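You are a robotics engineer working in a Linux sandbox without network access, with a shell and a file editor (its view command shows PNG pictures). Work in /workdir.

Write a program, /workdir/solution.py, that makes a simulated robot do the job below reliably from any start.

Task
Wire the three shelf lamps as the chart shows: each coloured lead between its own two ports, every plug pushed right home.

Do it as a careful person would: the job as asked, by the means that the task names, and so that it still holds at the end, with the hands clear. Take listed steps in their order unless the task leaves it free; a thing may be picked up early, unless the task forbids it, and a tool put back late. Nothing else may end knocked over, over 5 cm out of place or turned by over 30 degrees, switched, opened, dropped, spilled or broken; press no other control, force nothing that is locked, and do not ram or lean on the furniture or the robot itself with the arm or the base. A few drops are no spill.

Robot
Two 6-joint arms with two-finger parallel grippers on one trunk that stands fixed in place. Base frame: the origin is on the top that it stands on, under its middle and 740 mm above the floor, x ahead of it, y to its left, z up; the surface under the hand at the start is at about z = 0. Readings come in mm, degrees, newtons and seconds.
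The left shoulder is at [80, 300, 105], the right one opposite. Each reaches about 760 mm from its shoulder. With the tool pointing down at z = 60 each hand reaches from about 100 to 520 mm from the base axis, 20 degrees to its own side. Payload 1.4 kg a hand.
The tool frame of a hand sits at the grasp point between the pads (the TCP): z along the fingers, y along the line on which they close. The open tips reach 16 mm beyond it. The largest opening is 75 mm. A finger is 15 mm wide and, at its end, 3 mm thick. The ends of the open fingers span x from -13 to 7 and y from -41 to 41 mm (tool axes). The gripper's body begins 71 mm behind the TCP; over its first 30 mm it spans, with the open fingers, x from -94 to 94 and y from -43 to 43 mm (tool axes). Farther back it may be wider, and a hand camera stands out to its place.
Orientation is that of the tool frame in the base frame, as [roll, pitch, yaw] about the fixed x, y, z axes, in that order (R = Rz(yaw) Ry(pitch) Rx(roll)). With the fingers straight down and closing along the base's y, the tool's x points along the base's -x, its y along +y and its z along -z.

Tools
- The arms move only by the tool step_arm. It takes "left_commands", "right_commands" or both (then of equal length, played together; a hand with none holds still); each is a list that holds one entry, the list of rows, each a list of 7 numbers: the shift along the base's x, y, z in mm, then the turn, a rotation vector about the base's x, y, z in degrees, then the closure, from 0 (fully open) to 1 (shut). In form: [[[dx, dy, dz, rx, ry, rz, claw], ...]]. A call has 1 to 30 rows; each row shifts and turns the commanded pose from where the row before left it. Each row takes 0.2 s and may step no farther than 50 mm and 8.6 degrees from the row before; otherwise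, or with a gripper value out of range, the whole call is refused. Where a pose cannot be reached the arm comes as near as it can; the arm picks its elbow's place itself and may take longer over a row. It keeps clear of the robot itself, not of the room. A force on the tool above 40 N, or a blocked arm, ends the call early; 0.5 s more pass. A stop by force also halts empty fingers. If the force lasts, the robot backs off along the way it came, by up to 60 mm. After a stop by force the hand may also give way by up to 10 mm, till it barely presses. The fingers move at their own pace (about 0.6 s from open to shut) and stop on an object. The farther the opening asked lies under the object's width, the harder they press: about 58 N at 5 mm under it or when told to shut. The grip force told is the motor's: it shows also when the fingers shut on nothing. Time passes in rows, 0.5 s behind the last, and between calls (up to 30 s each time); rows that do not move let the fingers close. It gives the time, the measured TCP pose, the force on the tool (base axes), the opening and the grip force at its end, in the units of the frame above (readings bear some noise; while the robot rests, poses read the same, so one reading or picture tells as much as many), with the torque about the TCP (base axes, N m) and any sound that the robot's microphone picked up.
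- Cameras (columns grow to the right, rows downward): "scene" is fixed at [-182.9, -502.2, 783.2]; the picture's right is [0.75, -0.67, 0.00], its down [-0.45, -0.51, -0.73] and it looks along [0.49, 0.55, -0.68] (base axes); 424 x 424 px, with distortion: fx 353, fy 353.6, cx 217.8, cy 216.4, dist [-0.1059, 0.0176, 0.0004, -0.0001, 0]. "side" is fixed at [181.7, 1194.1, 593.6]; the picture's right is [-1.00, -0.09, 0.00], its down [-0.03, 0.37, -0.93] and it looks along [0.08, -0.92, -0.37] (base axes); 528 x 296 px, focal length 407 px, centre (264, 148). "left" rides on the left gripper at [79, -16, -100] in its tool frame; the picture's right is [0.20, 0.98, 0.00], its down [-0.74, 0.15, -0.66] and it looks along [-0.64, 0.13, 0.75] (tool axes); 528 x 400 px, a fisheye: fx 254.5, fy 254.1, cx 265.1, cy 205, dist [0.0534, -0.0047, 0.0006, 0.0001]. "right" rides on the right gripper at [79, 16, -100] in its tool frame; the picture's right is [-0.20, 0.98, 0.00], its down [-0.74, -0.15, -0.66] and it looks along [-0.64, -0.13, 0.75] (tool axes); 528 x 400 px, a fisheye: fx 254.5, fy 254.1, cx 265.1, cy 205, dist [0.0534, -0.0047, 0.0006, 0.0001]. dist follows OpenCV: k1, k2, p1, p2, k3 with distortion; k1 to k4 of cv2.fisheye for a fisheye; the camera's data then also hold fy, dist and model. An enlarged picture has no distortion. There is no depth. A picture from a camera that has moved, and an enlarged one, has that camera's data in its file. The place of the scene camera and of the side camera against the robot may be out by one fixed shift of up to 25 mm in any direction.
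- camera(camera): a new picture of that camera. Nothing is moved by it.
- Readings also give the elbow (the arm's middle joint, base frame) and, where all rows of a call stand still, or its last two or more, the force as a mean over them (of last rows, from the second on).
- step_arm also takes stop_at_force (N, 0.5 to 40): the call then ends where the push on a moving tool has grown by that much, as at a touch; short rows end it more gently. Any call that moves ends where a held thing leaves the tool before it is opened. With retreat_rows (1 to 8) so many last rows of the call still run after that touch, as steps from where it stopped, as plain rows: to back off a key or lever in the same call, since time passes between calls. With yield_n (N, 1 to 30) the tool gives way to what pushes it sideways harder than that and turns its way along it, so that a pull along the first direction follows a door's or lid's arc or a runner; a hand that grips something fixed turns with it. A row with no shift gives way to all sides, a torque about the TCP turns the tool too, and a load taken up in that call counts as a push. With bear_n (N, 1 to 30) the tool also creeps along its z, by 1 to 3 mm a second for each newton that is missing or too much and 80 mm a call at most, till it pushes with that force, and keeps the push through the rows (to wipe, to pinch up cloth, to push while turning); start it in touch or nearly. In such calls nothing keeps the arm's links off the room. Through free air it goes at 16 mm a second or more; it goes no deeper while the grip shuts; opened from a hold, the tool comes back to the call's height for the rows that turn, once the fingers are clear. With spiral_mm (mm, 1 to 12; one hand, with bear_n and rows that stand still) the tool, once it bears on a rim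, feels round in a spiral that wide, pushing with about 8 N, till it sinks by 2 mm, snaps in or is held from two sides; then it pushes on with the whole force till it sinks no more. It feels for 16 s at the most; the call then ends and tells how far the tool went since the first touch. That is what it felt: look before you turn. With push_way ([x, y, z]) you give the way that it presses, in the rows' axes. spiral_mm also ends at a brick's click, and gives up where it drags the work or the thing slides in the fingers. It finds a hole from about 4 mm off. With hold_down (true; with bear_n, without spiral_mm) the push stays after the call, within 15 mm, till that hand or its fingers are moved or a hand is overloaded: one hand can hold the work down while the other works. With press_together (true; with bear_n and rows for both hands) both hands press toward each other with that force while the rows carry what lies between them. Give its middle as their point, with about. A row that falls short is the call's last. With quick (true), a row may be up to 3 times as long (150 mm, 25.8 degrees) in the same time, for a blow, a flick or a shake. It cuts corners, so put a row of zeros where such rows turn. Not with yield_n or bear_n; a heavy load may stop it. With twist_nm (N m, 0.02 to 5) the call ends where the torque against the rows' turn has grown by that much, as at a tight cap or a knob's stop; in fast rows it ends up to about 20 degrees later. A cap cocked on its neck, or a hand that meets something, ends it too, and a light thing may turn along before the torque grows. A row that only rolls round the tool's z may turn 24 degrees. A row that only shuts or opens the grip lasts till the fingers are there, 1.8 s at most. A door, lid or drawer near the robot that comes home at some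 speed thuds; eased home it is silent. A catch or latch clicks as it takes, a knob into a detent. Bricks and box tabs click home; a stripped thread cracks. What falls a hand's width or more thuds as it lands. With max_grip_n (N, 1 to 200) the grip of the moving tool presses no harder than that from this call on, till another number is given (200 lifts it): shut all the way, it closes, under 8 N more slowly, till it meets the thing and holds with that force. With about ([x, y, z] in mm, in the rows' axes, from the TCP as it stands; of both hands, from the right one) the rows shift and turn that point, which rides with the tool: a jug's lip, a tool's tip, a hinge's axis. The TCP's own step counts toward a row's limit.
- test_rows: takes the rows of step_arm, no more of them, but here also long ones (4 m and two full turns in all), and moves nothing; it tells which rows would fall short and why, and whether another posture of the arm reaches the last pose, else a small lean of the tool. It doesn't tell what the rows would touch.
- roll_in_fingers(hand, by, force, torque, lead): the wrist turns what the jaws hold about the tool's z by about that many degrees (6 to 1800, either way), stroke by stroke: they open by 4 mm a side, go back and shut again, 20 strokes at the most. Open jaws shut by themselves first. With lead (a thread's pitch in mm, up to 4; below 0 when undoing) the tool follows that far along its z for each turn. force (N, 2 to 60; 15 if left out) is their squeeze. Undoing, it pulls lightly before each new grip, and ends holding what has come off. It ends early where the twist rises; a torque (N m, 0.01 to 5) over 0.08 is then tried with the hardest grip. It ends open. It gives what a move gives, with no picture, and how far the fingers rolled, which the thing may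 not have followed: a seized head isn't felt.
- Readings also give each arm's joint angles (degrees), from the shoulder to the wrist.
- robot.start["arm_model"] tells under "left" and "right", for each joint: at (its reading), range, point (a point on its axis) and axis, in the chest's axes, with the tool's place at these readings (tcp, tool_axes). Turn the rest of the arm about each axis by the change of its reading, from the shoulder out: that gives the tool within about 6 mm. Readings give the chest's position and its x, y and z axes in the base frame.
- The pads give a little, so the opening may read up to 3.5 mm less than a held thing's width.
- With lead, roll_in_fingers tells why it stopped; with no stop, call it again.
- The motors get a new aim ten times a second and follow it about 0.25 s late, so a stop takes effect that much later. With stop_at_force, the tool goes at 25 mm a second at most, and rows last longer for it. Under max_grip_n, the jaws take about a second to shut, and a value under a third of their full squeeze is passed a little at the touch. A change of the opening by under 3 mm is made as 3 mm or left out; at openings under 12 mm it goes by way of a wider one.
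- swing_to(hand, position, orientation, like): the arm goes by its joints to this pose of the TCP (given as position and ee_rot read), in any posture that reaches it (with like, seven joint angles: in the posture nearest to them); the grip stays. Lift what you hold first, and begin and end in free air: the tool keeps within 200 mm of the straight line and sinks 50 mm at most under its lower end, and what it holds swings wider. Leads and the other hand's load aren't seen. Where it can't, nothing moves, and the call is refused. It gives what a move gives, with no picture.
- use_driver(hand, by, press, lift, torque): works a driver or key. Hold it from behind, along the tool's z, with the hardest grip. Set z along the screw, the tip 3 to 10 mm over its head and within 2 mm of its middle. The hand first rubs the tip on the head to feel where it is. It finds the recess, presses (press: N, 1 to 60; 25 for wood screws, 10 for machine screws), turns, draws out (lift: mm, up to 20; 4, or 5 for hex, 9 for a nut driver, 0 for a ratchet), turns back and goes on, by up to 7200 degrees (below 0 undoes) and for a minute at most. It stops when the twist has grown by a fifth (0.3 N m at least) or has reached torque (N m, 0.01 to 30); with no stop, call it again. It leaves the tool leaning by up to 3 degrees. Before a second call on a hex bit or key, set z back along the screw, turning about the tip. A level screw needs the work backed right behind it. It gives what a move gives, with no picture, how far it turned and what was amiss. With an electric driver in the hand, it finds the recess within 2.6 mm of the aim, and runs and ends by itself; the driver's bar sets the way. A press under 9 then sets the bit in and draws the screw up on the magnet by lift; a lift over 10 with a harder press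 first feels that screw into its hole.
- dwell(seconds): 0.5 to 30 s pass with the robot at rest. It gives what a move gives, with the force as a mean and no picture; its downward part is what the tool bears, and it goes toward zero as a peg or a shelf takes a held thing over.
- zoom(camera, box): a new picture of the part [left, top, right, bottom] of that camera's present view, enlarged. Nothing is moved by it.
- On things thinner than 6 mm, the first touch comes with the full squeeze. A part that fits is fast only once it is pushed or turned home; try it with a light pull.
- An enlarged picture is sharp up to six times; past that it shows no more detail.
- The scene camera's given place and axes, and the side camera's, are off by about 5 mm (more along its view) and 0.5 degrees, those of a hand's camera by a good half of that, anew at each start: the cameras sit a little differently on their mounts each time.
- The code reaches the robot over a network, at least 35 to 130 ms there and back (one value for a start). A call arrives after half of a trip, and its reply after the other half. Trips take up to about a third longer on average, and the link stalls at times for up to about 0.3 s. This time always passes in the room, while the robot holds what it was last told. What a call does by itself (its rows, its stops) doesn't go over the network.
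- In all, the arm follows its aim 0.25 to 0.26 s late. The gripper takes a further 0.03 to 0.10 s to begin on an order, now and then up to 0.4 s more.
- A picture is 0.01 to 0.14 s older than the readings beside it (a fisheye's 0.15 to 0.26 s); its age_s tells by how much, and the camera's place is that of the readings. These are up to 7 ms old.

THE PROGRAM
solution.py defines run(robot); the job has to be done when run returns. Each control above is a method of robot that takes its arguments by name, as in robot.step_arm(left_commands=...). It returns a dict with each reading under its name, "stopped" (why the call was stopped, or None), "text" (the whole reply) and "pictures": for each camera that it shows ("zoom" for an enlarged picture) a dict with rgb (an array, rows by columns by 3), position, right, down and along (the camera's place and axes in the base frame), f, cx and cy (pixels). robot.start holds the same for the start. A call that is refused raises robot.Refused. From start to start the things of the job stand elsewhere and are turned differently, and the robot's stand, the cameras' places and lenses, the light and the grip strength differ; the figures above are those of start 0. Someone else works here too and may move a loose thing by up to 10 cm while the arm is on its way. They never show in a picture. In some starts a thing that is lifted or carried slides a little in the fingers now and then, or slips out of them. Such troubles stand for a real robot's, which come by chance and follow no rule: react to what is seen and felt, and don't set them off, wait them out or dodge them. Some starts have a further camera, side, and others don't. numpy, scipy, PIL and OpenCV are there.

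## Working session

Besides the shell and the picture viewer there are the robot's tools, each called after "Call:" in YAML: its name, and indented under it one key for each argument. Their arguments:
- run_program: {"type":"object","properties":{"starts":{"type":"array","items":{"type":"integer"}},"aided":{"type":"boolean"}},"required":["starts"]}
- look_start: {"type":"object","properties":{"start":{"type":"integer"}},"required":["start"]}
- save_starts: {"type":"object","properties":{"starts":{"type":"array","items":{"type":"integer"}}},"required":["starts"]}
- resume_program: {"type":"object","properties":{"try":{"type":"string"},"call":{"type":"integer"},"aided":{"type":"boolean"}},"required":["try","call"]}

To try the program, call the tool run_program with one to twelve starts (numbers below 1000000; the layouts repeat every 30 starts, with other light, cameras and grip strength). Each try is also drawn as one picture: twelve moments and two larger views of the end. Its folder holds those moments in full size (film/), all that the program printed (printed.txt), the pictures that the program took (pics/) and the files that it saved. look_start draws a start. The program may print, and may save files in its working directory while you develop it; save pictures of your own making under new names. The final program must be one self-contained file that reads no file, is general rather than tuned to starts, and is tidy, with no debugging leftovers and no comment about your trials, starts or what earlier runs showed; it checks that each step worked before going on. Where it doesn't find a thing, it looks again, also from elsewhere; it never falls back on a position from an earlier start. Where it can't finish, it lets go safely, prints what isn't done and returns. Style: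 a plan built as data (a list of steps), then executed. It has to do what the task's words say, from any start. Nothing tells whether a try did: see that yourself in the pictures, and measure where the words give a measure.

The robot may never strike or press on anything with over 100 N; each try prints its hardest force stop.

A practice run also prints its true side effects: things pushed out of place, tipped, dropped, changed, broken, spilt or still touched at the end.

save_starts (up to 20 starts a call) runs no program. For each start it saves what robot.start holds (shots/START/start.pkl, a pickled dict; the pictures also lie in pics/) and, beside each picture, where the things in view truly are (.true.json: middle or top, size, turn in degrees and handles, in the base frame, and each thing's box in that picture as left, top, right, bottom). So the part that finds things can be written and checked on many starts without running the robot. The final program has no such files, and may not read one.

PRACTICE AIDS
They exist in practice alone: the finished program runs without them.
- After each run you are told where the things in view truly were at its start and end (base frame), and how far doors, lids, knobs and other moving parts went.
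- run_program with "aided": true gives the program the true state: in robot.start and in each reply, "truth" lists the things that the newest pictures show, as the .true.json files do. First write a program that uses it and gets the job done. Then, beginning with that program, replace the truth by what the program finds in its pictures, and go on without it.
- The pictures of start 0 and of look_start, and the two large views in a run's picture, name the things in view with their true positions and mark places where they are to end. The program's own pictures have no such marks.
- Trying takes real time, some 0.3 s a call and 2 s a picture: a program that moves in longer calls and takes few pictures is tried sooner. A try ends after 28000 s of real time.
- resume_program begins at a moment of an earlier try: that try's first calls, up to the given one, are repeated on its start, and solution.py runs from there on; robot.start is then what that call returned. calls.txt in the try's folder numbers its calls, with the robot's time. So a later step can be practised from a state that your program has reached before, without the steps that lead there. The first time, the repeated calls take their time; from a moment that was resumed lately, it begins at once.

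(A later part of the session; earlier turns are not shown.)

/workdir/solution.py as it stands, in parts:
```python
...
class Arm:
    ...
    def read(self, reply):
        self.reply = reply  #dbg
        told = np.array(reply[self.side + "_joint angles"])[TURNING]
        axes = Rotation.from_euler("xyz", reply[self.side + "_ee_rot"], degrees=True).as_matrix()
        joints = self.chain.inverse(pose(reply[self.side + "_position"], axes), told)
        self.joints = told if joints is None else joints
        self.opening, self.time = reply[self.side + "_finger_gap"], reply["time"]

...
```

```bash
cd /workdir && cat src/e_arm.py src/f_room.py
```

```text
# ---------------------------------------------------------------- the arms

FRICTION = np.array([0.4, 1.0, 1.0, 1.15, 0.85, 0.9])           # degrees that a joint trails its aim
STIFFNESS = np.radians([80, 80, 80, 10, 10, 10]) * 1000         # N mm to a degree
TURNING = [0, 1, 3, 4, 5, 6]
BOARD_AHEAD = 450                                               # the middle of the search for the board
DOWN = np.diag([-1.0, 1.0, -1.0])


def leaning(place, heading, lean):
    """The tool's pose with the fingers pointing down, and forward along this heading by the lean."""
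    return pose(place, turn(Z * heading) @ turn(-Y * lean) @ DOWN)


class Chain:
    """The kinematics of one arm in the robot's base frame."""

    def __init__(self, model, chest):
        self.rest = np.array(model["at"])[TURNING]
        self.low, self.high = np.array(model["range"])[TURNING].T
        self.points = np.array(model["point"])[TURNING] + chest
        self.axes = unit(np.array(model["axis"])[TURNING])
        self.tool = pose(np.add(model["tcp"], chest), squared_up(np.transpose(model["tool_axes"])))

    def links(self, joints):
        """The tool's pose, and a point on each joint's axis with that axis."""
        frame, pivots, axes = np.eye(4), [], []
        for axis, point, angle in zip(self.axes, self.points, joints - self.rest):
            pivots.append(carry(frame, point))
            axes.append(frame[:3, :3] @ axis)
            swing = turn(axis * angle)
            frame = frame @ pose(point - swing @ point, swing)
        return frame @ self.tool, np.array(pivots), np.array(axes)

    def forward(self, joints):
        return self.links(joints)[0]

    def slopes(self, joints, point=(0, 0, 0)):
        """The tool's pose, and how a point of it shifts and turns with each joint."""
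        tool, pivots, axes = self.links(joints)
        return tool, np.vstack([np.radians(np.cross(axes, carry(tool, point) - pivots)).T, axes.T])

    def inverse(self, goal, joints=None):
        if joints is None:
            out = carry(goal, -166 * Z) - self.points[0]
            bearing, mirror = np.degrees(np.arctan2(out[1], out[0])), np.sign(self.axes[0, 2])
            roll = wrapped(heading_of(goal @ pose(axes=turn(Z * 90))) - 90 - bearing)
            joints = np.array([mirror * bearing, 15, 100, 50, 90, -mirror * roll])
        for _ in range(25):
            tool, slopes = self.slopes(joints)
            error = np.r_[goal[:3, 3] - tool[:3, 3], turn_of(goal[:3, :3] @ tool[:3, :3].T)]
            if np.abs(error).max() < 0.005:
                return joints
            step = np.linalg.lstsq(slopes, error, rcond=1e-4)[0]
            joints = joints + step * min(1, 20 / np.abs(step).max())
        return None

    def margin(self, joints):
        """Degrees left to the nearest limit, or to the stretched elbow."""
        return min((joints - self.low).min(), (self.high - joints).min(), (joints[2] - 18) / 2)

    def cramped(self, joints):
        """Whether the hand is so near its own shoulder that only the robot can tell if it is clear."""
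        hand = carry(self.forward(joints), HAND_SKIN)
        near = np.linalg.norm(hand[:, :2] - self.points[0, :2], axis=1) < 80
        return joints[2] > 144 or (near & (hand[:, 2] < 180)).any()


class Arm:
    """One arm with its camera. It learns from its pictures of the board where it truly is."""

    def __init__(self, robot, side):
        self.robot, self.side, self.heard_pop = robot, side, False
        self.chain = Chain(robot.start["arm_model"][side], robot.start["chest position"])
        self.read(robot.start)
        self.aim, self.bias = self.chain.forward(self.joints), np.zeros(6)
        self.gap, self.held, self.wide = 75.0, None, None
        self.mount = camera_mount(side)
        self.stand, self.errors, self.fixes = pose(-BOARD_AHEAD * X), np.zeros(18), []
        self.local, self.local_joints = np.zeros(6), self.joints

    def call(self, control, **arguments):
        """Use one of the robot's controls, and listen for a plug that pops out of its port."""
        reply = control(**arguments)
        self.heard_pop |= "pop" in reply["text"]
        return reply

    def read(self, reply):
        self.reply = reply  #dbg
        told = np.array(reply[self.side + "_joint angles"])[TURNING]
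        axes = Rotation.from_euler("xyz", reply[self.side + "_ee_rot"], degrees=True).as_matrix()
        joints = self.chain.inverse(pose(reply[self.side + "_position"], axes), told)
        self.joints = told if joints is None else joints
        self.opening, self.time = reply[self.side + "_finger_gap"], reply["time"]

    # ---- where the tool truly is

    def base(self, errors=None):
        errors = self.errors if errors is None else errors
        return pose((*errors[:2], 0), turn(Z * errors[2])) @ self.stand

    def modelled(self, joints, errors):
        """The tool's pose with the base's place, joint offsets, sag and a last twist put right."""
        sag = np.r_[0, errors[9:12], 0, 0] * (joints - self.chain.rest) / 100
        return self.base(errors) @ self.chain.forward(joints + errors[3:9] + sag) @ twist(errors[12:])

    def tool(self, joints=None):
        joints = self.joints if joints is None else joints
        fade = np.exp(-0.5 * np.sum(((joints - self.local_joints) / 20) ** 2))
        return self.modelled(joints, self.errors) @ twist(fade * self.local)

    def own_side(self, place, heading, lean):
        """A pose that is given in the base frame for the left arm, mirrored for the right one."""
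        sign = 1 if self.side == "left" else -1
        return self.base() @ leaning(np.multiply(place, [1, sign, 1]), heading * sign, lean)

    def joints_for(self, goal, near=None):
        """The joint readings at which the tool truly has this pose, or None if it is out of reach."""
        back = inverse(self.base())
        joints = self.chain.inverse(back @ goal) if near is None else near
        for _ in range(3):
            if joints is not None:
                error = inverse(back @ self.tool(joints)) @ self.chain.forward(joints)
                joints = self.chain.inverse(back @ goal @ error, joints)
        return joints if joints is not None and self.chain.margin(joints) > 0 else None

    def learn(self, fix, joints):
        """Take in where the camera was seen to be at these joint readings."""
        slack = np.diag(np.square([0.6, 0.6, 0.6, 0.2, 0.2, 0.2]))
        weight = np.linalg.cholesky(np.linalg.inv(np.linalg.inv(fix.information) + slack)).T
        self.fixes = self.fixes[:6] + self.fixes[6:][-20:] + [(joints, inverse(fix.frame), weight)]
        spread = [30, 30, 5] + [2] * 6 + [1.5] * 3 + [1.5] * 3 + [0.5] * 3

        def errors(x):
            return np.concatenate([w @ twist_of(seen @ self.modelled(angles, x) @ self.mount)
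                                   for angles, seen, w in self.fixes])

        self.errors, _ = solve(errors, self.errors, spread, outlier=3, rounds=2 if len(self.fixes) > 4 else 6)
        camera = self.modelled(joints, self.errors) @ self.mount
        step = np.linalg.solve(fix.information + np.linalg.inv(4 * slack),
                               fix.information @ twist_of(inverse(camera) @ fix.frame))
        self.local, self.local_joints = twist_of(self.mount @ twist(step) @ inverse(self.mount)), joints

    # ---- pictures

    def view(self, picture, margin):
        view = View(picture, self.tool() @ self.mount)
        gap = self.opening if self.held is None else 2 * RADIUS
        view.hidden = np.maximum(view.hidden, hand_cover(view, self.mount, gap, margin))
        return view

    def look(self, margin=1.0):
        self.wide = self.view(self.call(self.robot.camera, camera=self.side)["pictures"][self.side], margin)
        return self.wide

    def zoom(self, place, width):
        """An enlarged picture of this many millimetres around a place."""
        frame = self.tool() @ self.mount
        half = np.clip(self.wide.scale(place, frame) * width / 2, 40, 150)
        middle = np.clip(self.wide.project(place, frame), half, self.wide.size - half)
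        box = [int(round(k)) for k in (*(middle - half), *(middle + half))]
        return self.view(self.call(self.robot.zoom, camera=self.side, box=box)["pictures"]["zoom"], 0.3)

    # ---- moving

    def play(self, aims, gap=None, **limits):
        """Send the motors through these joint angles. Gives the robot's replies as text."""
        self.gap = self.gap if gap is None else gap
        claw = float(np.clip(1 - self.gap / 75, 0, 1))
        rows, aim = [], self.aim
        for joints in aims:
            goal = self.chain.forward(np.clip(joints + self.bias, self.chain.low + 2, self.chain.high - 2))
            size = max(np.linalg.norm(goal[:3, 3] - aim[:3, 3]) / 45,
                       np.linalg.norm(turn_of(goal[:3, :3] @ aim[:3, :3].T)) / 8)
            for left in range(int(size) + 1, 0, -1):
                part = blend(aim, goal, 1 / left)
                shift = np.round(part[:3, 3] - aim[:3, 3], 1)
                swing = np.round(turn_of(part[:3, :3] @ aim[:3, :3].T), 1)
                aim = pose(aim[:3, 3] + shift, turn(swing) @ aim[:3, :3])
                rows.append(([*shift.tolist(), *swing.tolist(), claw], aim))
        text = ""
        for first in range(0, len(rows), 30):
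            batch = rows[first:first + 30]
            reply = self.call(self.robot.step_arm, **{self.side + "_commands": [[row for row, _ in batch]]}, **limits)
            self.read(reply)
            self.aim, text = batch[-1][1], text + reply["text"]
            trace(self, reply)  #dbg
            if reply["stopped"] or "out of reach" in reply["text"]:
                self.aim, self.bias = self.chain.forward(self.joints), np.zeros(6)
                if reply["stopped"]:
                    raise Stopped(f"the {self.side} arm was stopped ({reply['stopped']})", text)
                raise Short(f"the {self.side} arm fell short", text)
        return text

    def hindered(self, path):
        """Whether the robot finds that the arm would meet its body on a path, or a little nearer in."""
        if not any(map(self.chain.cramped, path)):
            return False
        rows, aim = [], self.aim
        for joints in path[::-len(path) // 15][::-1]:
            goal = self.chain.forward(joints)
            goal = shifted(goal, 7 * unit((self.chain.points[0] - goal[:3, 3]) * [1, 1, 0]) * (len(path) == 1))
            rows.append([*(goal - aim)[:3, 3].tolist(), *turn_of(goal[:3, :3] @ aim[:3, :3].T).tolist(), 0.5])
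            aim = goal
        text = self.robot.test_rows(**{self.side + "_commands": [rows]})["text"]
        note("    test", len(path), text[:150])  #dbg
        return "fall short" in text

    def line(self, joints, goal, step):
        """Joint angles along a straight line of the tool from these angles on, or None."""
        start, path = self.tool(joints), [joints]
        size = max(np.linalg.norm(goal[:3, 3] - start[:3, 3]) / step,
                   np.linalg.norm(turn_of(goal[:3, :3] @ start[:3, :3].T)) / min(7, step / 3))
        for share in np.linspace(0, 1, int(size) + 2)[1:]:
            path.append(self.joints_for(blend(start, goal, share), path[-1]))
            if path[-1] is None:
                return None
        return path[1:]

    def follow(self, path, gap=None, **limits):
        """Go along a path of joint angles, each joint led ahead by its friction."""
        lead, aims = np.zeros(6), []
        for before, joints in zip([self.joints, *path], path):
            lead = np.clip(lead + 8 * (joints - before), -FRICTION, FRICTION)
            aims.append(joints + 0.8 * lead)
        self.play(aims + path[-1:], gap, **limits)

    def move(self, goal, step, **limits):
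        path = self.line(self.joints, goal, step)
        if path is None:
            raise Trouble(f"the {self.side} arm can't go that way")
        self.follow(path, **limits)

    def settle(self, goal, within=(2.5, 2.5, 0.9), tries=3):
        """Come to rest at a pose close by. Swinging the aims ever less leaves no friction standing."""
        joints = self.joints_for(goal, self.joints)
        if joints is None:
            raise Trouble(f"the {self.side} arm can't reach there")
        sizes = [*np.repeat([1.3, -1.15, 1.0, -0.85, 0.7, -0.5], 2), 0]
        for _ in range(tries):
            self.play([joints + size * FRICTION * [1, 1, -1, 1, 1, 1] for size in sizes])
            self.bias = np.clip(self.bias + 0.6 * (joints - self.joints), -2, 2)
            if (np.abs(self.tool()[:3, 3] - goal[:3, 3]) < within).all():
                break

    def strain(self, joints, force):
        """How far the aims have to lead to press on the held plug with this force."""
        slopes = self.chain.slopes(joints, self.held[:3, 3])[1][:3]
        return slopes.T @ (force @ self.base()[:3, :3]) * np.degrees(1) / STIFFNESS

    def grip(self, gap):
        self.play([self.joints] * 4, gap)


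# ---------------------------------------------------------------- keeping clear

def spaced(corners, pitch):
    """Points along the lines between all of these corners."""
    corners = np.array(corners, float)
    return np.vstack([np.linspace(a, b, int(np.linalg.norm(b - a) / pitch) + 2)
                      for k, a in enumerate(corners) for b in corners[k + 1:]])


FINGER_SKIN = np.vstack([spaced(FINGER_PARTS[0], 7), spaced(FINGER_PARTS[1], 14),
                         spaced([(-52, 0, -47), (-52, 18, -50), (-94, 0, -66), (-94, 18, -66)], 10)])
HAND_SKIN = np.vstack([spaced([(x, y, z) for x in (-94, 20) for y in (-43, 43) for z in (-71, -101)], 16),
                       spaced([(x, y, z) for x in (60, 97) for y in (-38, 38) for z in (-88, -130)], 16),
                       spaced([(x, y, z) for x in (-35, 35) for y in (-35, 35) for z in (-101, -200)], 25)])
FIXTURES = [(low, high) for low, high, _ in BOXES + [PLANK]] + [
    ((15, 205, 62), (50, 235, 80)), ((85, -700, 0), (400, 700, 400))] + [
    ((12, PORTS[port] - 24, 62), (70, PORTS[port] + 24, 129)) for port in PORTS if "lamp" in port]


def clearance(arm, joints, gap, taken):
    """How far the hand stays from the table, the board, the plugs in it and the rest of the robot."""
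    tool, base = arm.tool(joints), arm.base()
    fingers = carry(tool, np.vstack([on_finger(FINGER_SKIN, gap, sign) for sign in (1, -1)]))
    hand = carry(tool, HAND_SKIN)
    points = np.vstack([fingers, hand])
    boxes = FIXTURES + [((-48, PORTS[port] - 5, 29), (0, PORTS[port] + 5, 39)) for port in taken]
    low, high = np.array(boxes).transpose(1, 0, 2)[:, :, None]
    room = np.linalg.norm(np.maximum(0, np.maximum(low - points, points - high)), axis=2).min()
    other = -1 if arm.side == "left" else 1
    posts = carry(base, [(0, 0, 0)] + [(x, 320 * other, 0) for x in (60, 180, 300)])
    wrist = carry(base, arm.chain.links(joints)[1][3:5])
    sides = min(points[:, 1].min(), wrist[:, 1].min() - 40) - (PLANK[0][1] - 190)
    return min(room, sides, hand[:, 2].min() - 15, fingers[:, 2].min() + 10,
               np.linalg.norm(points[:, :2] - posts[:, None, :2], axis=2).min() - 70)


def stance(arm, tool, gap, taken, room=4, margin=3.5):
    """The joint angles for this pose of the tool if it is within reach and clear, else None."""
    joints = arm.joints_for(tool)
    if joints is None or arm.chain.margin(joints) < margin or clearance(arm, joints, gap, taken) < room:
        return None
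    return None if arm.hindered([joints]) else joints


def ways(arm, goal, end, height):
    """Paths for the tool to a pose: up, across and down. It goes more slowly with a plug."""
    start, pace = arm.tool(), 35 if arm.held is None else 18
    for rise, back in ((0, 0), (0, 40), (30, 0), (30, 60), (60, 0), (60, 30), (-30, 0), (0, 100), (100, 0)):
        first, last = (shifted(tool, [min(0, -30 - back - tool[0, 3]) * (back > 0), 0,
                                      max(0, height + rise - tool[2, 3])]) for tool in (start, goal))
        up, over = arm.line(arm.joints, first, 20), arm.joints_for(last, end)
        down = None if up is None or over is None else arm.line(over, goal, 20)
        if down is None:
            continue
        steps = int(max(7 * np.abs(over - up[-1]).max(), np.linalg.norm(first[:3, 3] - last[:3, 3])) / pace) + 2
        for across in (arm.line(up[-1], last, pace), list(np.linspace(up[-1], over, steps)[1:])):
            if across is not None and np.abs(across[-1] - over).max() < 1:
                yield up + across + down


def route(arm, goal, taken, height=75):
    """The first path to a pose that keeps well clear, or else the one that keeps clearest."""
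    end = arm.joints_for(goal)
    if end is None:
        raise Trouble(f"the {arm.side} arm can't reach there")
    gap, tight = max(arm.gap, arm.opening), []
    needed = min(8, *(clearance(arm, joints, gap, taken) - 1.5 for joints in (arm.joints, end)))
    for path in ways(arm, goal, end, height):
        room = min(clearance(arm, joints, gap, taken) for joints in path)
        if room > min(1, needed) and not arm.hindered(path):
            if room > needed:
                return path
            tight.append((room, path))
    if not tight:
        raise Trouble(f"the {arm.side} arm has no clear way")
    return max(tight, key=lambda way: way[0])[1]
```

```bash
cd /workdir && grep -h -i "pop" runs/030_start7218/log.txt | head; grep -l -i "pop" runs/0[23]*/log.txt | head -20; sh dev/mk.sh dbg; python -c "import ast;ast.parse(open('solution.py').read())"; cat src/a_base.py
```

```text
  345 c183     ~ l [-60.3 330.6  20.5] F [-0.7, 1.5, -6.0] ['heard: pop', 'stopped in row 11 (left hand): the force on the tool passed its limit at 79 N (the readings are from after the stop); the commanded pose is now the measured one']
runs/024_start0/log.txt
runs/024_start1/log.txt
runs/024_start21/log.txt
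runs/030_start7218/log.txt
"""Wire the three shelf lamps as the chart shows.

Units are mm, degrees and newtons. Poses are 4 x 4 matrices in the board's frame: the origin lies
on the table under the splitter's IN port, x points into the boxes, y to the left and z up.
"""
from collections import Counter, namedtuple
from contextlib import suppress
from itertools import combinations, islice, permutations, product

import cv2
import numpy as np
from scipy.optimize import linear_sum_assignment
from scipy.spatial.transform import Rotation

X, Y, Z = np.eye(3)


class Trouble(Exception):
    """A step did not work out."""


class Hidden(Trouble):
    """A plug is nowhere to be seen."""


class Stopped(Trouble):
    """A move ended before its last row."""

    def __init__(self, why, text):
        super().__init__(why)
        self.text = text


class Short(Stopped):
    """A move ended where the arm can reach no farther."""


# ---------------------------------------------------------------- geometry

def unit(v):
    return v / (np.linalg.norm(v, axis=-1, keepdims=True) + 1e-12)


def turn(vector):
    return cv2.Rodrigues(np.radians(np.asarray(vector, float)))[0]


def turn_of(matrix):
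    return Rotation.from_matrix(matrix).as_rotvec(degrees=True)


def pose(place=(0, 0, 0), axes=np.eye(3)):
    result = np.eye(4)
    result[:3, :3], result[:3, 3] = axes, place
    return result


def inverse(frame):
    return pose(-frame[:3, 3] @ frame[:3, :3], frame[:3, :3].T)


def carry(frame, points):
    return np.asarray(points, float) @ frame[:3, :3].T + frame[:3, 3]


def twist(step):
    """The pose that a shift and a rotation vector, six numbers in all, stand for."""
    return pose(step[:3], turn(step[3:]))


def twist_of(frame):
    return np.r_[frame[:3, 3], turn_of(frame[:3, :3])]


def shifted(frame, by):
    return pose(frame[:3, 3] + by, frame[:3, :3])


def blend(a, b, share):
    axes = turn(share * turn_of(b[:3, :3] @ a[:3, :3].T)) @ a[:3, :3]
    return pose(a[:3, 3] + share * (b[:3, 3] - a[:3, 3]), axes)


def squared_up(axes):
    u, _, v = np.linalg.svd(axes)
    return u @ v


def heading_of(frame):
    return np.degrees(np.arctan2(frame[1, 0], frame[0, 0]))


def distance(a, b):
    return np.linalg.norm(a[:2] - b[:2])


def bell(value, width):
    return np.exp(-0.5 * (value / width) ** 2)


def wrapped(angle):
    return (angle + 180) % 360 - 180


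def solve(errors, x, spread, outlier=None, rounds=4):
    """Least squares with a prior of zero mean on x. Gives x and its information matrix."""
    x, prior = np.array(x, float), np.diag(1 / np.square(spread, dtype=float))
    for _ in range(rounds):
        e = errors(x)
        slope = np.stack([(errors(x + step) - e) / 1e-3 for step in np.eye(len(x)) * 1e-3], 1)
        weight = np.ones(len(e)) if outlier is None else 1 / (1 + (e / outlier) ** 2)
        information = slope.T @ (slope * weight[:, None]) + prior
        x -= np.linalg.solve(information, slope.T @ (weight * e) + prior @ x)
    return x, information


# ---------------------------------------------------------------- pictures

class View:
    """A picture with its lens. `frame` is the camera's pose: x right, y down, z along the view."""

    def __init__(self, picture, frame=None):
        self.rgb = picture["rgb"].astype(np.float32)
        self.focal = np.array([picture["f"], picture.get("fy", picture["f"])])
        self.centre = np.array([picture["cx"], picture["cy"]]) - 0.5
        self.fisheye = picture["dist"] if picture.get("model") == "fisheye" else None
        self.size = np.array(self.rgb.shape[1::-1])
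        self.frame = frame
        self.grey = cv2.GaussianBlur(self.rgb.mean(2), (0, 0), 0.5)
        self.root = cv2.GaussianBlur(np.sqrt(self.rgb + 4), (0, 0), 0.8)
        self.hidden = np.zeros(self.rgb.shape[:2], np.float32)
        if self.fisheye is not None:
            columns, rows = np.meshgrid(*map(np.arange, self.size))
            self.hidden[np.hypot(columns - self.centre[0], rows - self.centre[1]) > 256] = 1

    def project(self, points, frame=None):
        frame = self.frame if frame is None else frame
        ray = (points - frame[:3, 3]) @ frame[:3, :3]
        if self.fisheye is None:
            flat = ray[..., :2] / np.maximum(ray[..., 2:], 1e-3)
        else:
            out = np.hypot(ray[..., 0], ray[..., 1]) + 1e-9
            angle = np.arctan2(out, ray[..., 2])
            angle = angle * np.polyval([*self.fisheye[::-1], 1], angle ** 2)
            flat = ray[..., :2] * (angle / out)[..., None]
        return flat * self.focal + self.centre

    def sample(self, image, pixels, outside=None):
        grid = np.clip(pixels, -9, 9999).astype(np.float32).reshape(-1, pixels.shape[-2], 2)
        border = cv2.BORDER_REPLICATE if outside is None else cv2.BORDER_CONSTANT
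        values = cv2.remap(image, grid, None, cv2.INTER_LINEAR, borderMode=border,
                           borderValue=outside or 0)
        return values.reshape(pixels.shape[:-1] + image.shape[2:])

    def shows(self, pixels):
        return self.sample(self.hidden, pixels, outside=1) < 0.01

    def scale(self, points, frame=None):
        """Pixels to a millimetre at these points."""
        frame = self.frame if frame is None else frame
        ray = points - frame[:3, 3]
        depth = ray @ frame[:3, 2] if self.fisheye is None else np.linalg.norm(ray, axis=-1)
        return self.focal[0] / np.maximum(depth, 10)

    def normals(self, points, along, outward, frame=None):
        """The pixels of outline points and the outline's outward directions in the picture."""
        pixels = self.project(points, frame)
        across = unit(self.project(points + 0.1 * along, frame) - pixels)[:, ::-1] * [1, -1]
        side = ((self.project(points + 0.1 * outward, frame) - pixels) * across).sum(1)
        return pixels, across * np.sign(side)[:, None]

    def edges(self, image, pixels, across, reach):
        """The nearest strong edges along these directions, and their strengths.

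        In a grey image only rises count, in a colour image any change.
        """
        steps = np.arange(-np.ceil(reach) - 1.5, np.ceil(reach) + 1.6, 0.5)
        lines = pixels[:, None] + steps[:, None] * across[:, None]
        along = (across[:, ::-1] * [1, -1])[:, None]
        profile = sum(self.sample(image, lines + k * along) for k in (-1.5, -0.5, 0.5, 1.5)) / 4
        rise, steps = profile[:, 2:] - profile[:, :-2], steps[1:-1]
        rise = np.linalg.norm(rise, axis=2) if rise.ndim == 3 else rise
        peak = (rise[:, 1:-1] >= rise[:, :-2]) & (rise[:, 1:-1] >= rise[:, 2:])
        best = (peak * rise[:, 1:-1] * np.exp(-0.5 * (steps[1:-1] / reach) ** 2)).argmax(1)
        each = np.arange(len(best))
        before, at, after = (rise[each, best + k] for k in range(3))
        offset = steps[best + 1] + 0.5 * summit(before, at, after)
        return pixels + offset[:, None] * across, at * peak[each, best]


def summit(before, at, after):
    """Where the parabola through three evenly spaced values peaks."""
    return np.clip(0.5 * (before - after) / (before - 2 * at + after - 1e-9), -1, 1)
```

```bash
cd /workdir && cat src/d_plug.py
```

```text
# ---------------------------------------------------------------- the plugs
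# A plug's frame lies in the middle of its body's front face, with x toward the tip.

BODY, RADIUS, BARREL, SLEEVE = 26.0, 6.4, 10.0, 10.0
AXIS_Z = 6.5
PLUG_REACHES = (4, 2.5, 1.5, 1, 0.6)        # how far the edges of a plug are looked for, round by round
HUES = {"red": (8, 22), "orange": (-49, 17), "yellow": (-88, 19), "blue": (135, 30)}     # against the table
COLOURS = [*HUES, "black"]


class Plug:
    def __init__(self, colour, frame, score):
        self.colour, self.frame, self.score = colour, frame, score

    @property
    def middle(self):
        return middle_of(self.frame)


def lying(place, heading):
    return pose((place[0], place[1], AXIS_Z), turn(Z * heading))


def middle_of(frame):
    return carry(frame, -X * BODY / 2)


def crosses(eye, points, back, front, radius):
    """Whether the rays from the eye through these points meet a cylinder on the plug's axis."""
    rays = points - eye
    slope = rays[:, 1:] / np.where(np.abs(rays[:, :1]) < 1e-6, 1e-6, rays[:, :1])
    x = np.clip(eye[0] - slope @ eye[1:] / (slope ** 2).sum(1), back, front)
    return np.linalg.norm(eye[1:] + (x - eye[0])[:, None] * slope, axis=1) < radius


def plug_outline(eye):
    """The outline of body and sleeve from this place in the plug's frame, as in board_outline."""
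    sideways = unit(np.cross(X, eye))
    toward = np.cross(sideways, X)
    x = np.r_[np.linspace(-1.5, 2 - BODY, 10), -BODY - np.linspace(2, 9, 5)][:, None]
    radius = np.interp(-x, (BODY - 1, BODY, BODY + SLEEVE), (RADIUS, 4.0, 2.8))
    tilt = np.minimum(radius / (eye @ toward), 0.99)
    angles = np.radians(np.arange(0, 360, 12))[:, None]
    radial = np.cos(angles) * sideways + np.sin(angles) * toward
    parts = []
    for sign, end, rounding in ((1, 0, 0.4), (-1, -BODY, 1.0)):
        outward = sign * sideways * np.sqrt(1 - tilt ** 2) + toward * tilt
        parts.append(np.hstack([X * x + radius * outward, X + 0 * x, outward]))
        core, along = X * (end - sign * rounding) + radial * (RADIUS - rounding), np.cross(X, radial)
        outward = unit(np.cross(along, core - eye))
        outward *= np.sign((outward * (radial + sign * X)).sum(1, keepdims=True))
        on_rim = np.minimum((outward * radial).sum(1), sign * outward[:, 0]) >= 0
        parts.append(np.hstack([core + rounding * outward, along, outward])[on_rim])
    points, along, outward = np.split(np.vstack(parts), 3, axis=1)
    clear = ~np.any([crosses(eye, points + 0.8 * outward, *part) for part in (
        (0.3 - BODY, -0.3, RADIUS), (-BODY - SLEEVE, -BODY, 3.4), (-BODY - 30, -BODY - SLEEVE, 3), (0, BARREL, 3))], 0)
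    return points[clear], along[clear], outward[clear]


def tints(rgb):
    """Redness and blueness against green, and brightness, all as logarithms."""
    red, green, blue = np.moveaxis(np.log(rgb + 3), -1, 0)
    return np.stack([1.5 * (red - green), blue - green, green], -1)


def ramp(values, none, full):
    return np.clip((values - none) / (full - none), 0, 1).astype(np.float32)


def table_grid(view, z, pitch):
    """The places in front of the board that the picture shows well enough, and their pixels."""
    eye = view.frame[:3, 3]
    x, y = np.meshgrid(np.arange(-420, -5, pitch), eye[1] + np.arange(-400, 400, pitch))
    places = np.stack([x, y, 0 * x + z], -1)
    pixels = view.project(places)
    good = view.shows(pixels) & (np.abs(y) < 630) & (view.scale(places) > 0.6) & (unit(eye - places)[..., 2] > 0.2)
    return places[good], pixels[good]


def colour_maps(view, table):
    """For each colour of lead, how far every pixel may be of it, and how far it surely is.

    The two differ under a cable that crosses it, and for black, which is hard to tell from its
    shadow. A gleam is a pale streak in a strong colour, and is given the colour around it.
    """
    tint = tints(cv2.GaussianBlur(view.rgb, (0, 0), 0.8)) - table
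    scale = view.focal[0] / max(100, 1.2 * view.frame[2, 3])

    def closed(image, width):
        return cv2.morphologyEx(image, cv2.MORPH_CLOSE, np.ones((2 * int(width * scale / 2) + 1,) * 2, np.uint8))

    chroma, darkness = tint[..., :2], closed(tint[..., 2], 24) - tint[..., 2]
    strength = np.linalg.norm(chroma, axis=2)
    gleam = (closed(strength, 8) > np.maximum(strength + 0.08, 0.7)) & (strength > 0.15)
    gleam &= closed(tint[..., 2], 8) - tint[..., 2] < 0.1
    around = cv2.GaussianBlur(np.dstack([chroma, 1 + 0 * strength]) * strength[..., None] ** 4, (0, 0), 2 * scale)
    chroma = np.where(gleam[..., None], around[..., :2] / (around[..., 2:] + 1e-6), chroma)
    strength, hue = np.linalg.norm(chroma, axis=2), np.degrees(np.arctan2(chroma[..., 1], chroma[..., 0]))
    vivid, grey = ramp(strength, 0.3, 0.6), ramp(strength, 0.75, 0.55)
    maps = {colour: np.dstack([vivid * ramp(np.abs(wrapped(hue - middle)), width + 5, width - 5)] * 2)
            for colour, (middle, width) in HUES.items()}
    cool = ramp(cv2.GaussianBlur(chroma @ np.array([-0.56, 0.83]), (0, 0), 1.0), 0, 0.1)
    dark = grey * ramp(darkness + 0.25 * cool * ramp(darkness, 0.2, 0.5), 0.55, 0.9)
    dark = np.maximum(dark, closed(dark, 6) * cool * grey)
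    maps["black"] = np.dstack([dark * (0.85 + 0.15 * cool), dark * (0.3 + 0.7 * cool)])
    for colour in COLOURS:
        crossing = cv2.dilate(np.max([maps[other][..., 1] for other in COLOURS if other != colour], 0), None)
        maps[colour][..., 0] = np.maximum(maps[colour][..., 0], 0.9 * crossing * closed(maps[colour][..., 1], 9))
    return maps


def table_tint(view):
    _, pixels = table_grid(view, 0, 6)
    tint = tints(view.rgb[tuple(pixels.round().astype(int).T[::-1])])
    return np.median(tint[tint[:, 2] >= np.median(tint[:, 2])], 0)


def likeness(view, image, frame, shifts):
    """How well a plug in this frame, moved by each of these shifts, fills its outline in a colour map."""
    eye = carry(inverse(frame), view.frame[:3, 3])
    points, _, outward = plug_outline(eye)
    tail, nose = X * np.linspace(-BODY - 3, -BODY - 16, 8)[:, None], X * np.linspace(3, 16, 8)[:, None]
    tail, nose = (line[~crosses(eye, line, -BODY, 0, RADIUS + 1)] for line in (tail, nose))
    probes = np.vstack([points - 1.8 * outward, tail, points + 2.2 * outward, nose])
    inside = np.arange(len(probes)) < len(points) + len(tail)
    pixels = view.project(carry(frame, probes) + shifts[:, None])
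    values, seen = view.sample(image, pixels), view.shows(pixels)
    means = [(values[..., k] * seen)[:, part].sum(1) / np.maximum(seen[:, part].sum(1), 0.8 * part.sum())
             for k, part in enumerate((inside, ~inside))]
    return means[0] - means[1]


def find_plugs(view, colours):
    """The plugs of these colours that lie on the table in this picture."""
    places, pixels = table_grid(view, AXIS_Z, 2)
    rows, columns = pixels.round().astype(int).T[::-1]
    found, maps = [], view.maps
    for colour in colours:
        mask = (cv2.GaussianBlur(maps[colour][..., 0], (0, 0), 1.0) > 0.4).astype(np.uint8)
        depth = cv2.distanceTransform(mask, cv2.DIST_L2, 5)[rows, columns] / view.scale(places)
        left = np.flatnonzero((depth > 3.6) & (depth < 12))
        for _ in range(12):
            if not len(left):
                break
            seed = places[left[np.abs(depth[left] - 6.5).argmin()]]
            near = np.linalg.norm(places[left] - seed, axis=1) < 24
            shifts, left = places[left[near]] - seed, left[~near]
            trials = []
            for heading in range(0, 360, 10):
                frame = lying(seed, heading) @ pose(X * BODY / 2)
                scores = likeness(view, maps[colour], frame, shifts)
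                trials.append((scores.max(), shifted(frame, shifts[scores.argmax()])))
            score, frame = max(trials, key=lambda trial: trial[0])
            whole = carry(frame, [(BARREL, 0, 0), (-BODY - SLEEVE - 6, 0, 0), (-BODY / 2, 0, 0)])
            if score > 0.55 and view.shows(view.project(whole)).all():
                better, _ = fit_plug(view, frame, colour, (2, 2, 0.01, 0.01, 0.01, 5), (1.5, 1.5, 1))
                refit = likeness(view, maps[colour], better, np.zeros((1, 3)))[0]
                found.append(Plug(colour, better if refit > score - 0.08 else frame, max(score, refit)))
    plugs = []
    for plug in sorted(found, key=lambda plug: -plug.score):
        if plug.score > 0.62 and all(distance(plug.middle, other.middle) > (20 if other.colour == plug.colour else 9)
                                     for other in plugs):
            plugs.append(plug)
    return plugs


def refind_plug(view, guess, colour):
    """The frame of a lying plug that is expected close to this one, and how well it shows there."""
    shifts = np.array([(x, y, 0) for x in np.arange(-6, 6.1, 1.5) for y in np.arange(-6, 6.1, 1.5)])
    trials = []
    for angle in (0, -5, 5, -10, 10):
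        frame = guess @ pose(-X * BODY / 2, turn(Z * angle)) @ pose(X * BODY / 2)
        scores = likeness(view, view.maps[colour], frame, shifts)
        scores = scores - 0.01 * np.linalg.norm(shifts, axis=1) - 0.003 * abs(angle)
        trials.append((scores.max(), shifted(frame, shifts[scores.argmax()])))
    score, frame = max(trials, key=lambda trial: trial[0])
    better, _ = fit_plug(view, frame, colour, (2, 2, 0.01, 0.01, 0.01, 5), (1.5, 1, 0.6))
    refit = likeness(view, view.maps[colour], better, np.zeros((1, 3)))[0]
    return better if refit > score - 0.08 else frame, max(score, refit)


def fit_plug(view, guess, colour, spread, reaches=PLUG_REACHES):
    """The plug's frame from its outline, and the share of the outline that fits."""
    x, share = np.zeros(6), 0
    image = tints(cv2.GaussianBlur(view.rgb, (0, 0), 0.5 + view.scale(guess[:3, 3]) / 8))
    for reach in reaches:
        plug = guess @ twist(x)
        camera = inverse(plug) @ view.frame
        scale = view.scale(plug[:3, 3])
        inner = view.project(np.array([(along, side, 0) for along in np.linspace(-5, 5 - BODY, 6)
                                       for side in (-3, 0, 3)]), camera)
        points, along, outward = plug_outline(camera[:3, 3])
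        pixels, across = view.normals(points, along, outward, camera)
        keep = view.shows(pixels)
        if keep.sum() < 8 or view.shows(inner).sum() < 3:
            return plug, 0
        own = np.median(view.sample(image, inner)[view.shows(inner)], 0)
        unlike = np.linalg.norm((image - own) * [1, 1, 0.6 if colour == "black" else 0.1], axis=2).astype(np.float32)
        points, across = points[keep], across[keep]
        found, strength = view.edges(unlike, pixels[keep], across, max(1.5, reach * scale))
        weight = (strength > 0.02) / (0.15 * scale + 0.3)

        def errors(step):
            return ((view.project(points, inverse(guess @ twist(step)) @ view.frame) - found) * across).sum(1) * weight

        x, _ = solve(errors, x, spread, outlier=1 + reach)
        share = np.mean((np.abs(errors(x)) < 2) & (weight > 0))
    return guess @ twist(x), share


def fit_near_plug(view, guess, colour, spread):
    """As fit_plug, for a plug at the fingers, which is seen from behind and may be tilted.

    The lit back of a black plug hardly shows, which looks like a tilt; so that needs more to speak for it.
    """
    doubt, trials = 3 if colour == "black" else 1, []
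    postures = ((0, 0), (-3, 0), (2, 10), (4, 20), (0, -10))
    for (rise, tilt), reaches in product(postures, (PLUG_REACHES[2:], PLUG_REACHES)):
        start = guess @ pose((-BODY / 2, 0, rise), turn(Y * tilt)) @ pose(X * BODY / 2)
        frame, share = fit_plug(view, start, colour, np.divide(spread, (1, 1, 1, 1, doubt, 1)), reaches)
        change = twist_of(pose(X * BODY / 2) @ inverse(guess) @ frame @ pose(-X * BODY / 2))
        trials.append((share - np.linalg.norm(change * [0.02, 0.01, 0.01, 0, 0.012 * doubt, 0.005]), frame, share))
        if trials[-1][0] > 0.88:
            break
    return max(trials, key=lambda trial: trial[0])[1:]


def seated_frame(port, depth=0.0):
    return pose(port_place(port) + X * depth)


def find_in_port(view, port, colour):
    """The plug at a port in a picture from high over it, scored by how well it fits, or None.

    The plug's rear rim is measured against the front edges of the board.
    """
    for reach in (3, 1.5, 1):
        points, along, outward = board_outline(view.frame[:3, 3])
        near = (np.abs(points - port_place(port))[:, :2] < (5, 35)).all(1)
        near &= (along[:, 1] > 0.5) & (outward[:, 0] < -0.5)
        if near.any():
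            pixels, across = view.normals(points[near], along[near], outward[near])
            scale = view.scale(points[near])
            found, strength = view.edges(view.root, pixels, across, reach * scale.mean())
            misses = (((found - pixels) * across).sum(1) / scale)[view.shows(pixels) & (strength > 0.1)]
            view.frame = shifted(view.frame, X * (np.median(misses) if len(misses) > 3 else 0))
    cover = port_place(port) + [(x, y, RADIUS) for x in (-5, 40) for y in (-15, 15)]
    cv2.fillConvexPoly(view.hidden, cv2.convexHull(np.clip(view.project(cover), -3000, 3000).astype(np.int32)), 1)
    shifts = np.array([(x, y, 0) for x in np.arange(-10, 1.1) for y in np.arange(-9, 9.1)])
    scores = likeness(view, view.maps[colour], seated_frame(port), shifts) + 0.002 * shifts[:, 0]
    frame, share = fit_plug(view, shifted(seated_frame(port), shifts[scores.argmax()]), colour,
                            (3, 1, 0.3, 0.01, 0.5, 2), (3, 1.5, 1, 0.6))
    return Plug(colour, frame, share) if scores.max() > 0.35 else None


# ---------------------------------------------------------------- the cables

AROUND = np.stack(np.meshgrid(np.arange(-82, 26), np.arange(-56, 57), -2), -1)[:, :, 0].astype(float)
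HOOP_HEIGHTS = (0, 10, 20, 30, 40)


def cable_mask(view, colour, places, width=3):
    pixels, eye = view.project(places), view.frame[:3, 3]
    mask = (view.sample(view.maps[colour][..., 1], pixels) > 0.5) & view.shows(pixels)
    if colour == "black":
        mask &= eye[0] + (places[..., 0] - eye[0]) * eye[2] / (eye[2] - places[..., 2]) < -3
    return cv2.morphologyEx(mask.astype(np.uint8), cv2.MORPH_OPEN, np.ones((width, width), np.uint8)) > 0


def cables_around(view, frame, colour, tied):
    """Which of the places AROUND a plug have a cable lying on them, and which may have one in the air.

    The leads that are tied to a port stand off the table, and one picture doesn't tell how far.
    """
    eye = carry(inverse(frame), view.frame[:3, 3])
    low, high = np.zeros((2, *AROUND.shape[:2]), bool)
    for height in HOOP_HEIGHTS if tied else (0,):
        places = AROUND + Z * height
        body, tail, barrel = (crosses(eye, places.reshape(-1, 3), *part).reshape(low.shape) for part in (
            (-BODY - 2, 2, RADIUS + 2), (-BODY - 60, -BODY, 8), (0, BARREL + 3, 4.5)))
        for other in COLOURS:
            mask = cable_mask(view, other, carry(frame, places))
            mask &= ~(body | tail | barrel) if other == colour else True
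            mask &= ~(barrel | body & (colour == "blue")) if other == "black" else True
            mask = cv2.morphologyEx(mask.astype(np.uint8), cv2.MORPH_OPEN, np.ones((3, 3), np.uint8)) > 0
            low |= mask & (height == 0)
            high |= mask & (other in tied)
    return low, high


def ways_out(frame, cables, side):
    """Shifts that take a plug, once raked to this side, out from under the cables around it, the shortest first."""
    taken = np.any(cables, 0) | (carry(frame, AROUND)[..., 0] > 0)
    space = cv2.distanceTransform(np.uint8(~taken), cv2.DIST_L2, 5)
    axis = X * np.linspace(-BODY, BARREL, 10)[:, None] + Y * side
    for length, bearing in [(0, 0), *product(range(15, 46, 5), (90, -90, 180, 120, -120, 150, -150))]:
        shift = turn(Z * bearing) @ X * length
        columns, rows = (np.clip(axis + shift, AROUND[0, 0], AROUND[-1, -1]) - AROUND[0, 0])[:, :2].astype(int).T
        if space[rows, columns].min() > (11 if length else 8):
            yield frame[:3, :3] @ shift


def cable_on_top(view, frame, colour, tied):
    """Whether a lead that is tied to a port lies over this plug. Blue in the shade looks black."""
    others = tied - {colour} - ({"black"} if colour == "blue" else set())
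    places = np.stack(np.meshgrid(np.arange(4 - BODY, BARREL, 0.5), np.arange(-4, 4.1, 0.5), RADIUS - 1), -1)[:, :, 0]
    on_body = places[..., 0] < -2
    on_barrel = (np.abs(places[..., 1]) < 2.5) & ~on_body
    return any((cable_mask(view, other, carry(frame, places - 3 * Z * on_barrel[..., None]), 5)
                & (on_body | on_barrel & (other != "black"))).sum() > 30 for other in others)


def pulls(view, colour, spot, tail, tied):
    """Ways to move the plug at a spot into the open by its cable, the best first.

    Each is a frame on a free stretch of the cable and a shift that keeps clear of the tied leads.
    If the plug's frame is known, as `tail`, stretches come first that an arc from its rear runs into.
    """
    corner = np.array([spot[0] - 200, spot[1] - 200, 0])
    grid = corner + np.stack(np.meshgrid(np.arange(400), np.arange(400), 2.5, indexing="ij"), -1)[:, :, 0]
    own = cable_mask(view, colour, grid, 2)
    depth = cv2.distanceTransform(np.uint8(own), cv2.DIST_L2, 5)
    barred = np.any([grid[..., 0] > -30] + [cable_mask(view, other, grid + Z * height, 2)
                                            for other in tied - {colour} for height in HOOP_HEIGHTS[:4]], 0)
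    taken = np.any([barred] + [cable_mask(view, other, grid, 2) for other in COLOURS if other != colour], 0)
    way, space, room = (cv2.distanceTransform(np.uint8(~mask), cv2.DIST_L2, 5)
                        for mask in (barred, taken, taken | (depth > 4.5) | ~view.shows(view.project(grid))))

    def at(image, place):
        return image[tuple(np.clip(place - corner, 0, 399).astype(int)[:2])]

    costs = np.linalg.norm((grid - spot)[..., :2], axis=2) + 8 * np.maximum(0, 18 - room)
    costs[(depth < 1.5) | (room < 9)] = np.inf
    found = []
    for _ in range(16):
        cost, best = costs.min(), np.unravel_index(costs.argmin(), costs.shape)
        if np.isinf(cost):
            break
        away = np.linalg.norm(grid - grid[best], axis=2)
        costs[away < 12] = np.inf
        points = grid[(away < 10) & own]
        sizes, axes = np.linalg.eigh(np.cov(points[:, :2].T))
        if sizes[1] < max(18, 5 * sizes[0]):
            continue
        frame = lying(points.mean(0), np.degrees(np.arctan2(axes[1, 1], axes[0, 1])))
        place = frame[:3, 3] * [1, 1, 0]
        if tail is not None:
            back, side, _ = carry(inverse(tail), place) + X * (BODY + SLEEVE)
            bend = np.degrees(np.arctan2(-side, -back))
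            cost += abs(bend) + abs(wrapped(2 * (heading_of(frame) - heading_of(tail) - 2 * bend)))
        for bearing, length in product(range(0, 360, 30), (40, 60, 80)):
            shift = turn(Z * bearing) @ X * length
            trail = (place + shift - spot) * [1, 1, 0]
            gain = np.linalg.norm(trail) - distance(place, spot)
            if gain > 25 and all(at(way, place + share * shift) > 9 for share in np.linspace(0, 1, 12)):
                landing = spot + unit(trail) * gain
                total = 0.3 * cost - 3 * min(at(space, landing), 30) + 25 * unit(trail)[0] + max(0, -220 - landing[0])
                found.append((total, frame, shift))
    return [pull[1:] for pull in sorted(found, key=lambda pull: pull[0])]


def tugs_at(end, place, shift, spot):
    """Whether shifting a place on a cable, whose loose plug is at a spot, may tug at its seated end."""
    behind, aside = end[0] - place[0], abs(place[1] - end[1])
    slack = max(distance(place, end) + 15, 340 - distance(place, spot))
    return behind < 170 and aside < 25 + 0.3 * behind or distance(place + shift, end) > slack


def hoop_depth(ports, place):
    """How far a place lies inside the hoop that a lead is likely to make between two ports."""
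    a, b = (port_place(port)[:2] for port in ports)
    t = np.linspace(0, 1, 25)[:, None]
    curve = a + (b - a) * t * t * (3 - 2 * t) - X[:2] * (45 + (720 - 1.1 * distance(a, b)) * t * (1 - t))
    return cv2.pointPolygonTest(np.float32([a, *curve, b]), place[:2].tolist(), True)
```

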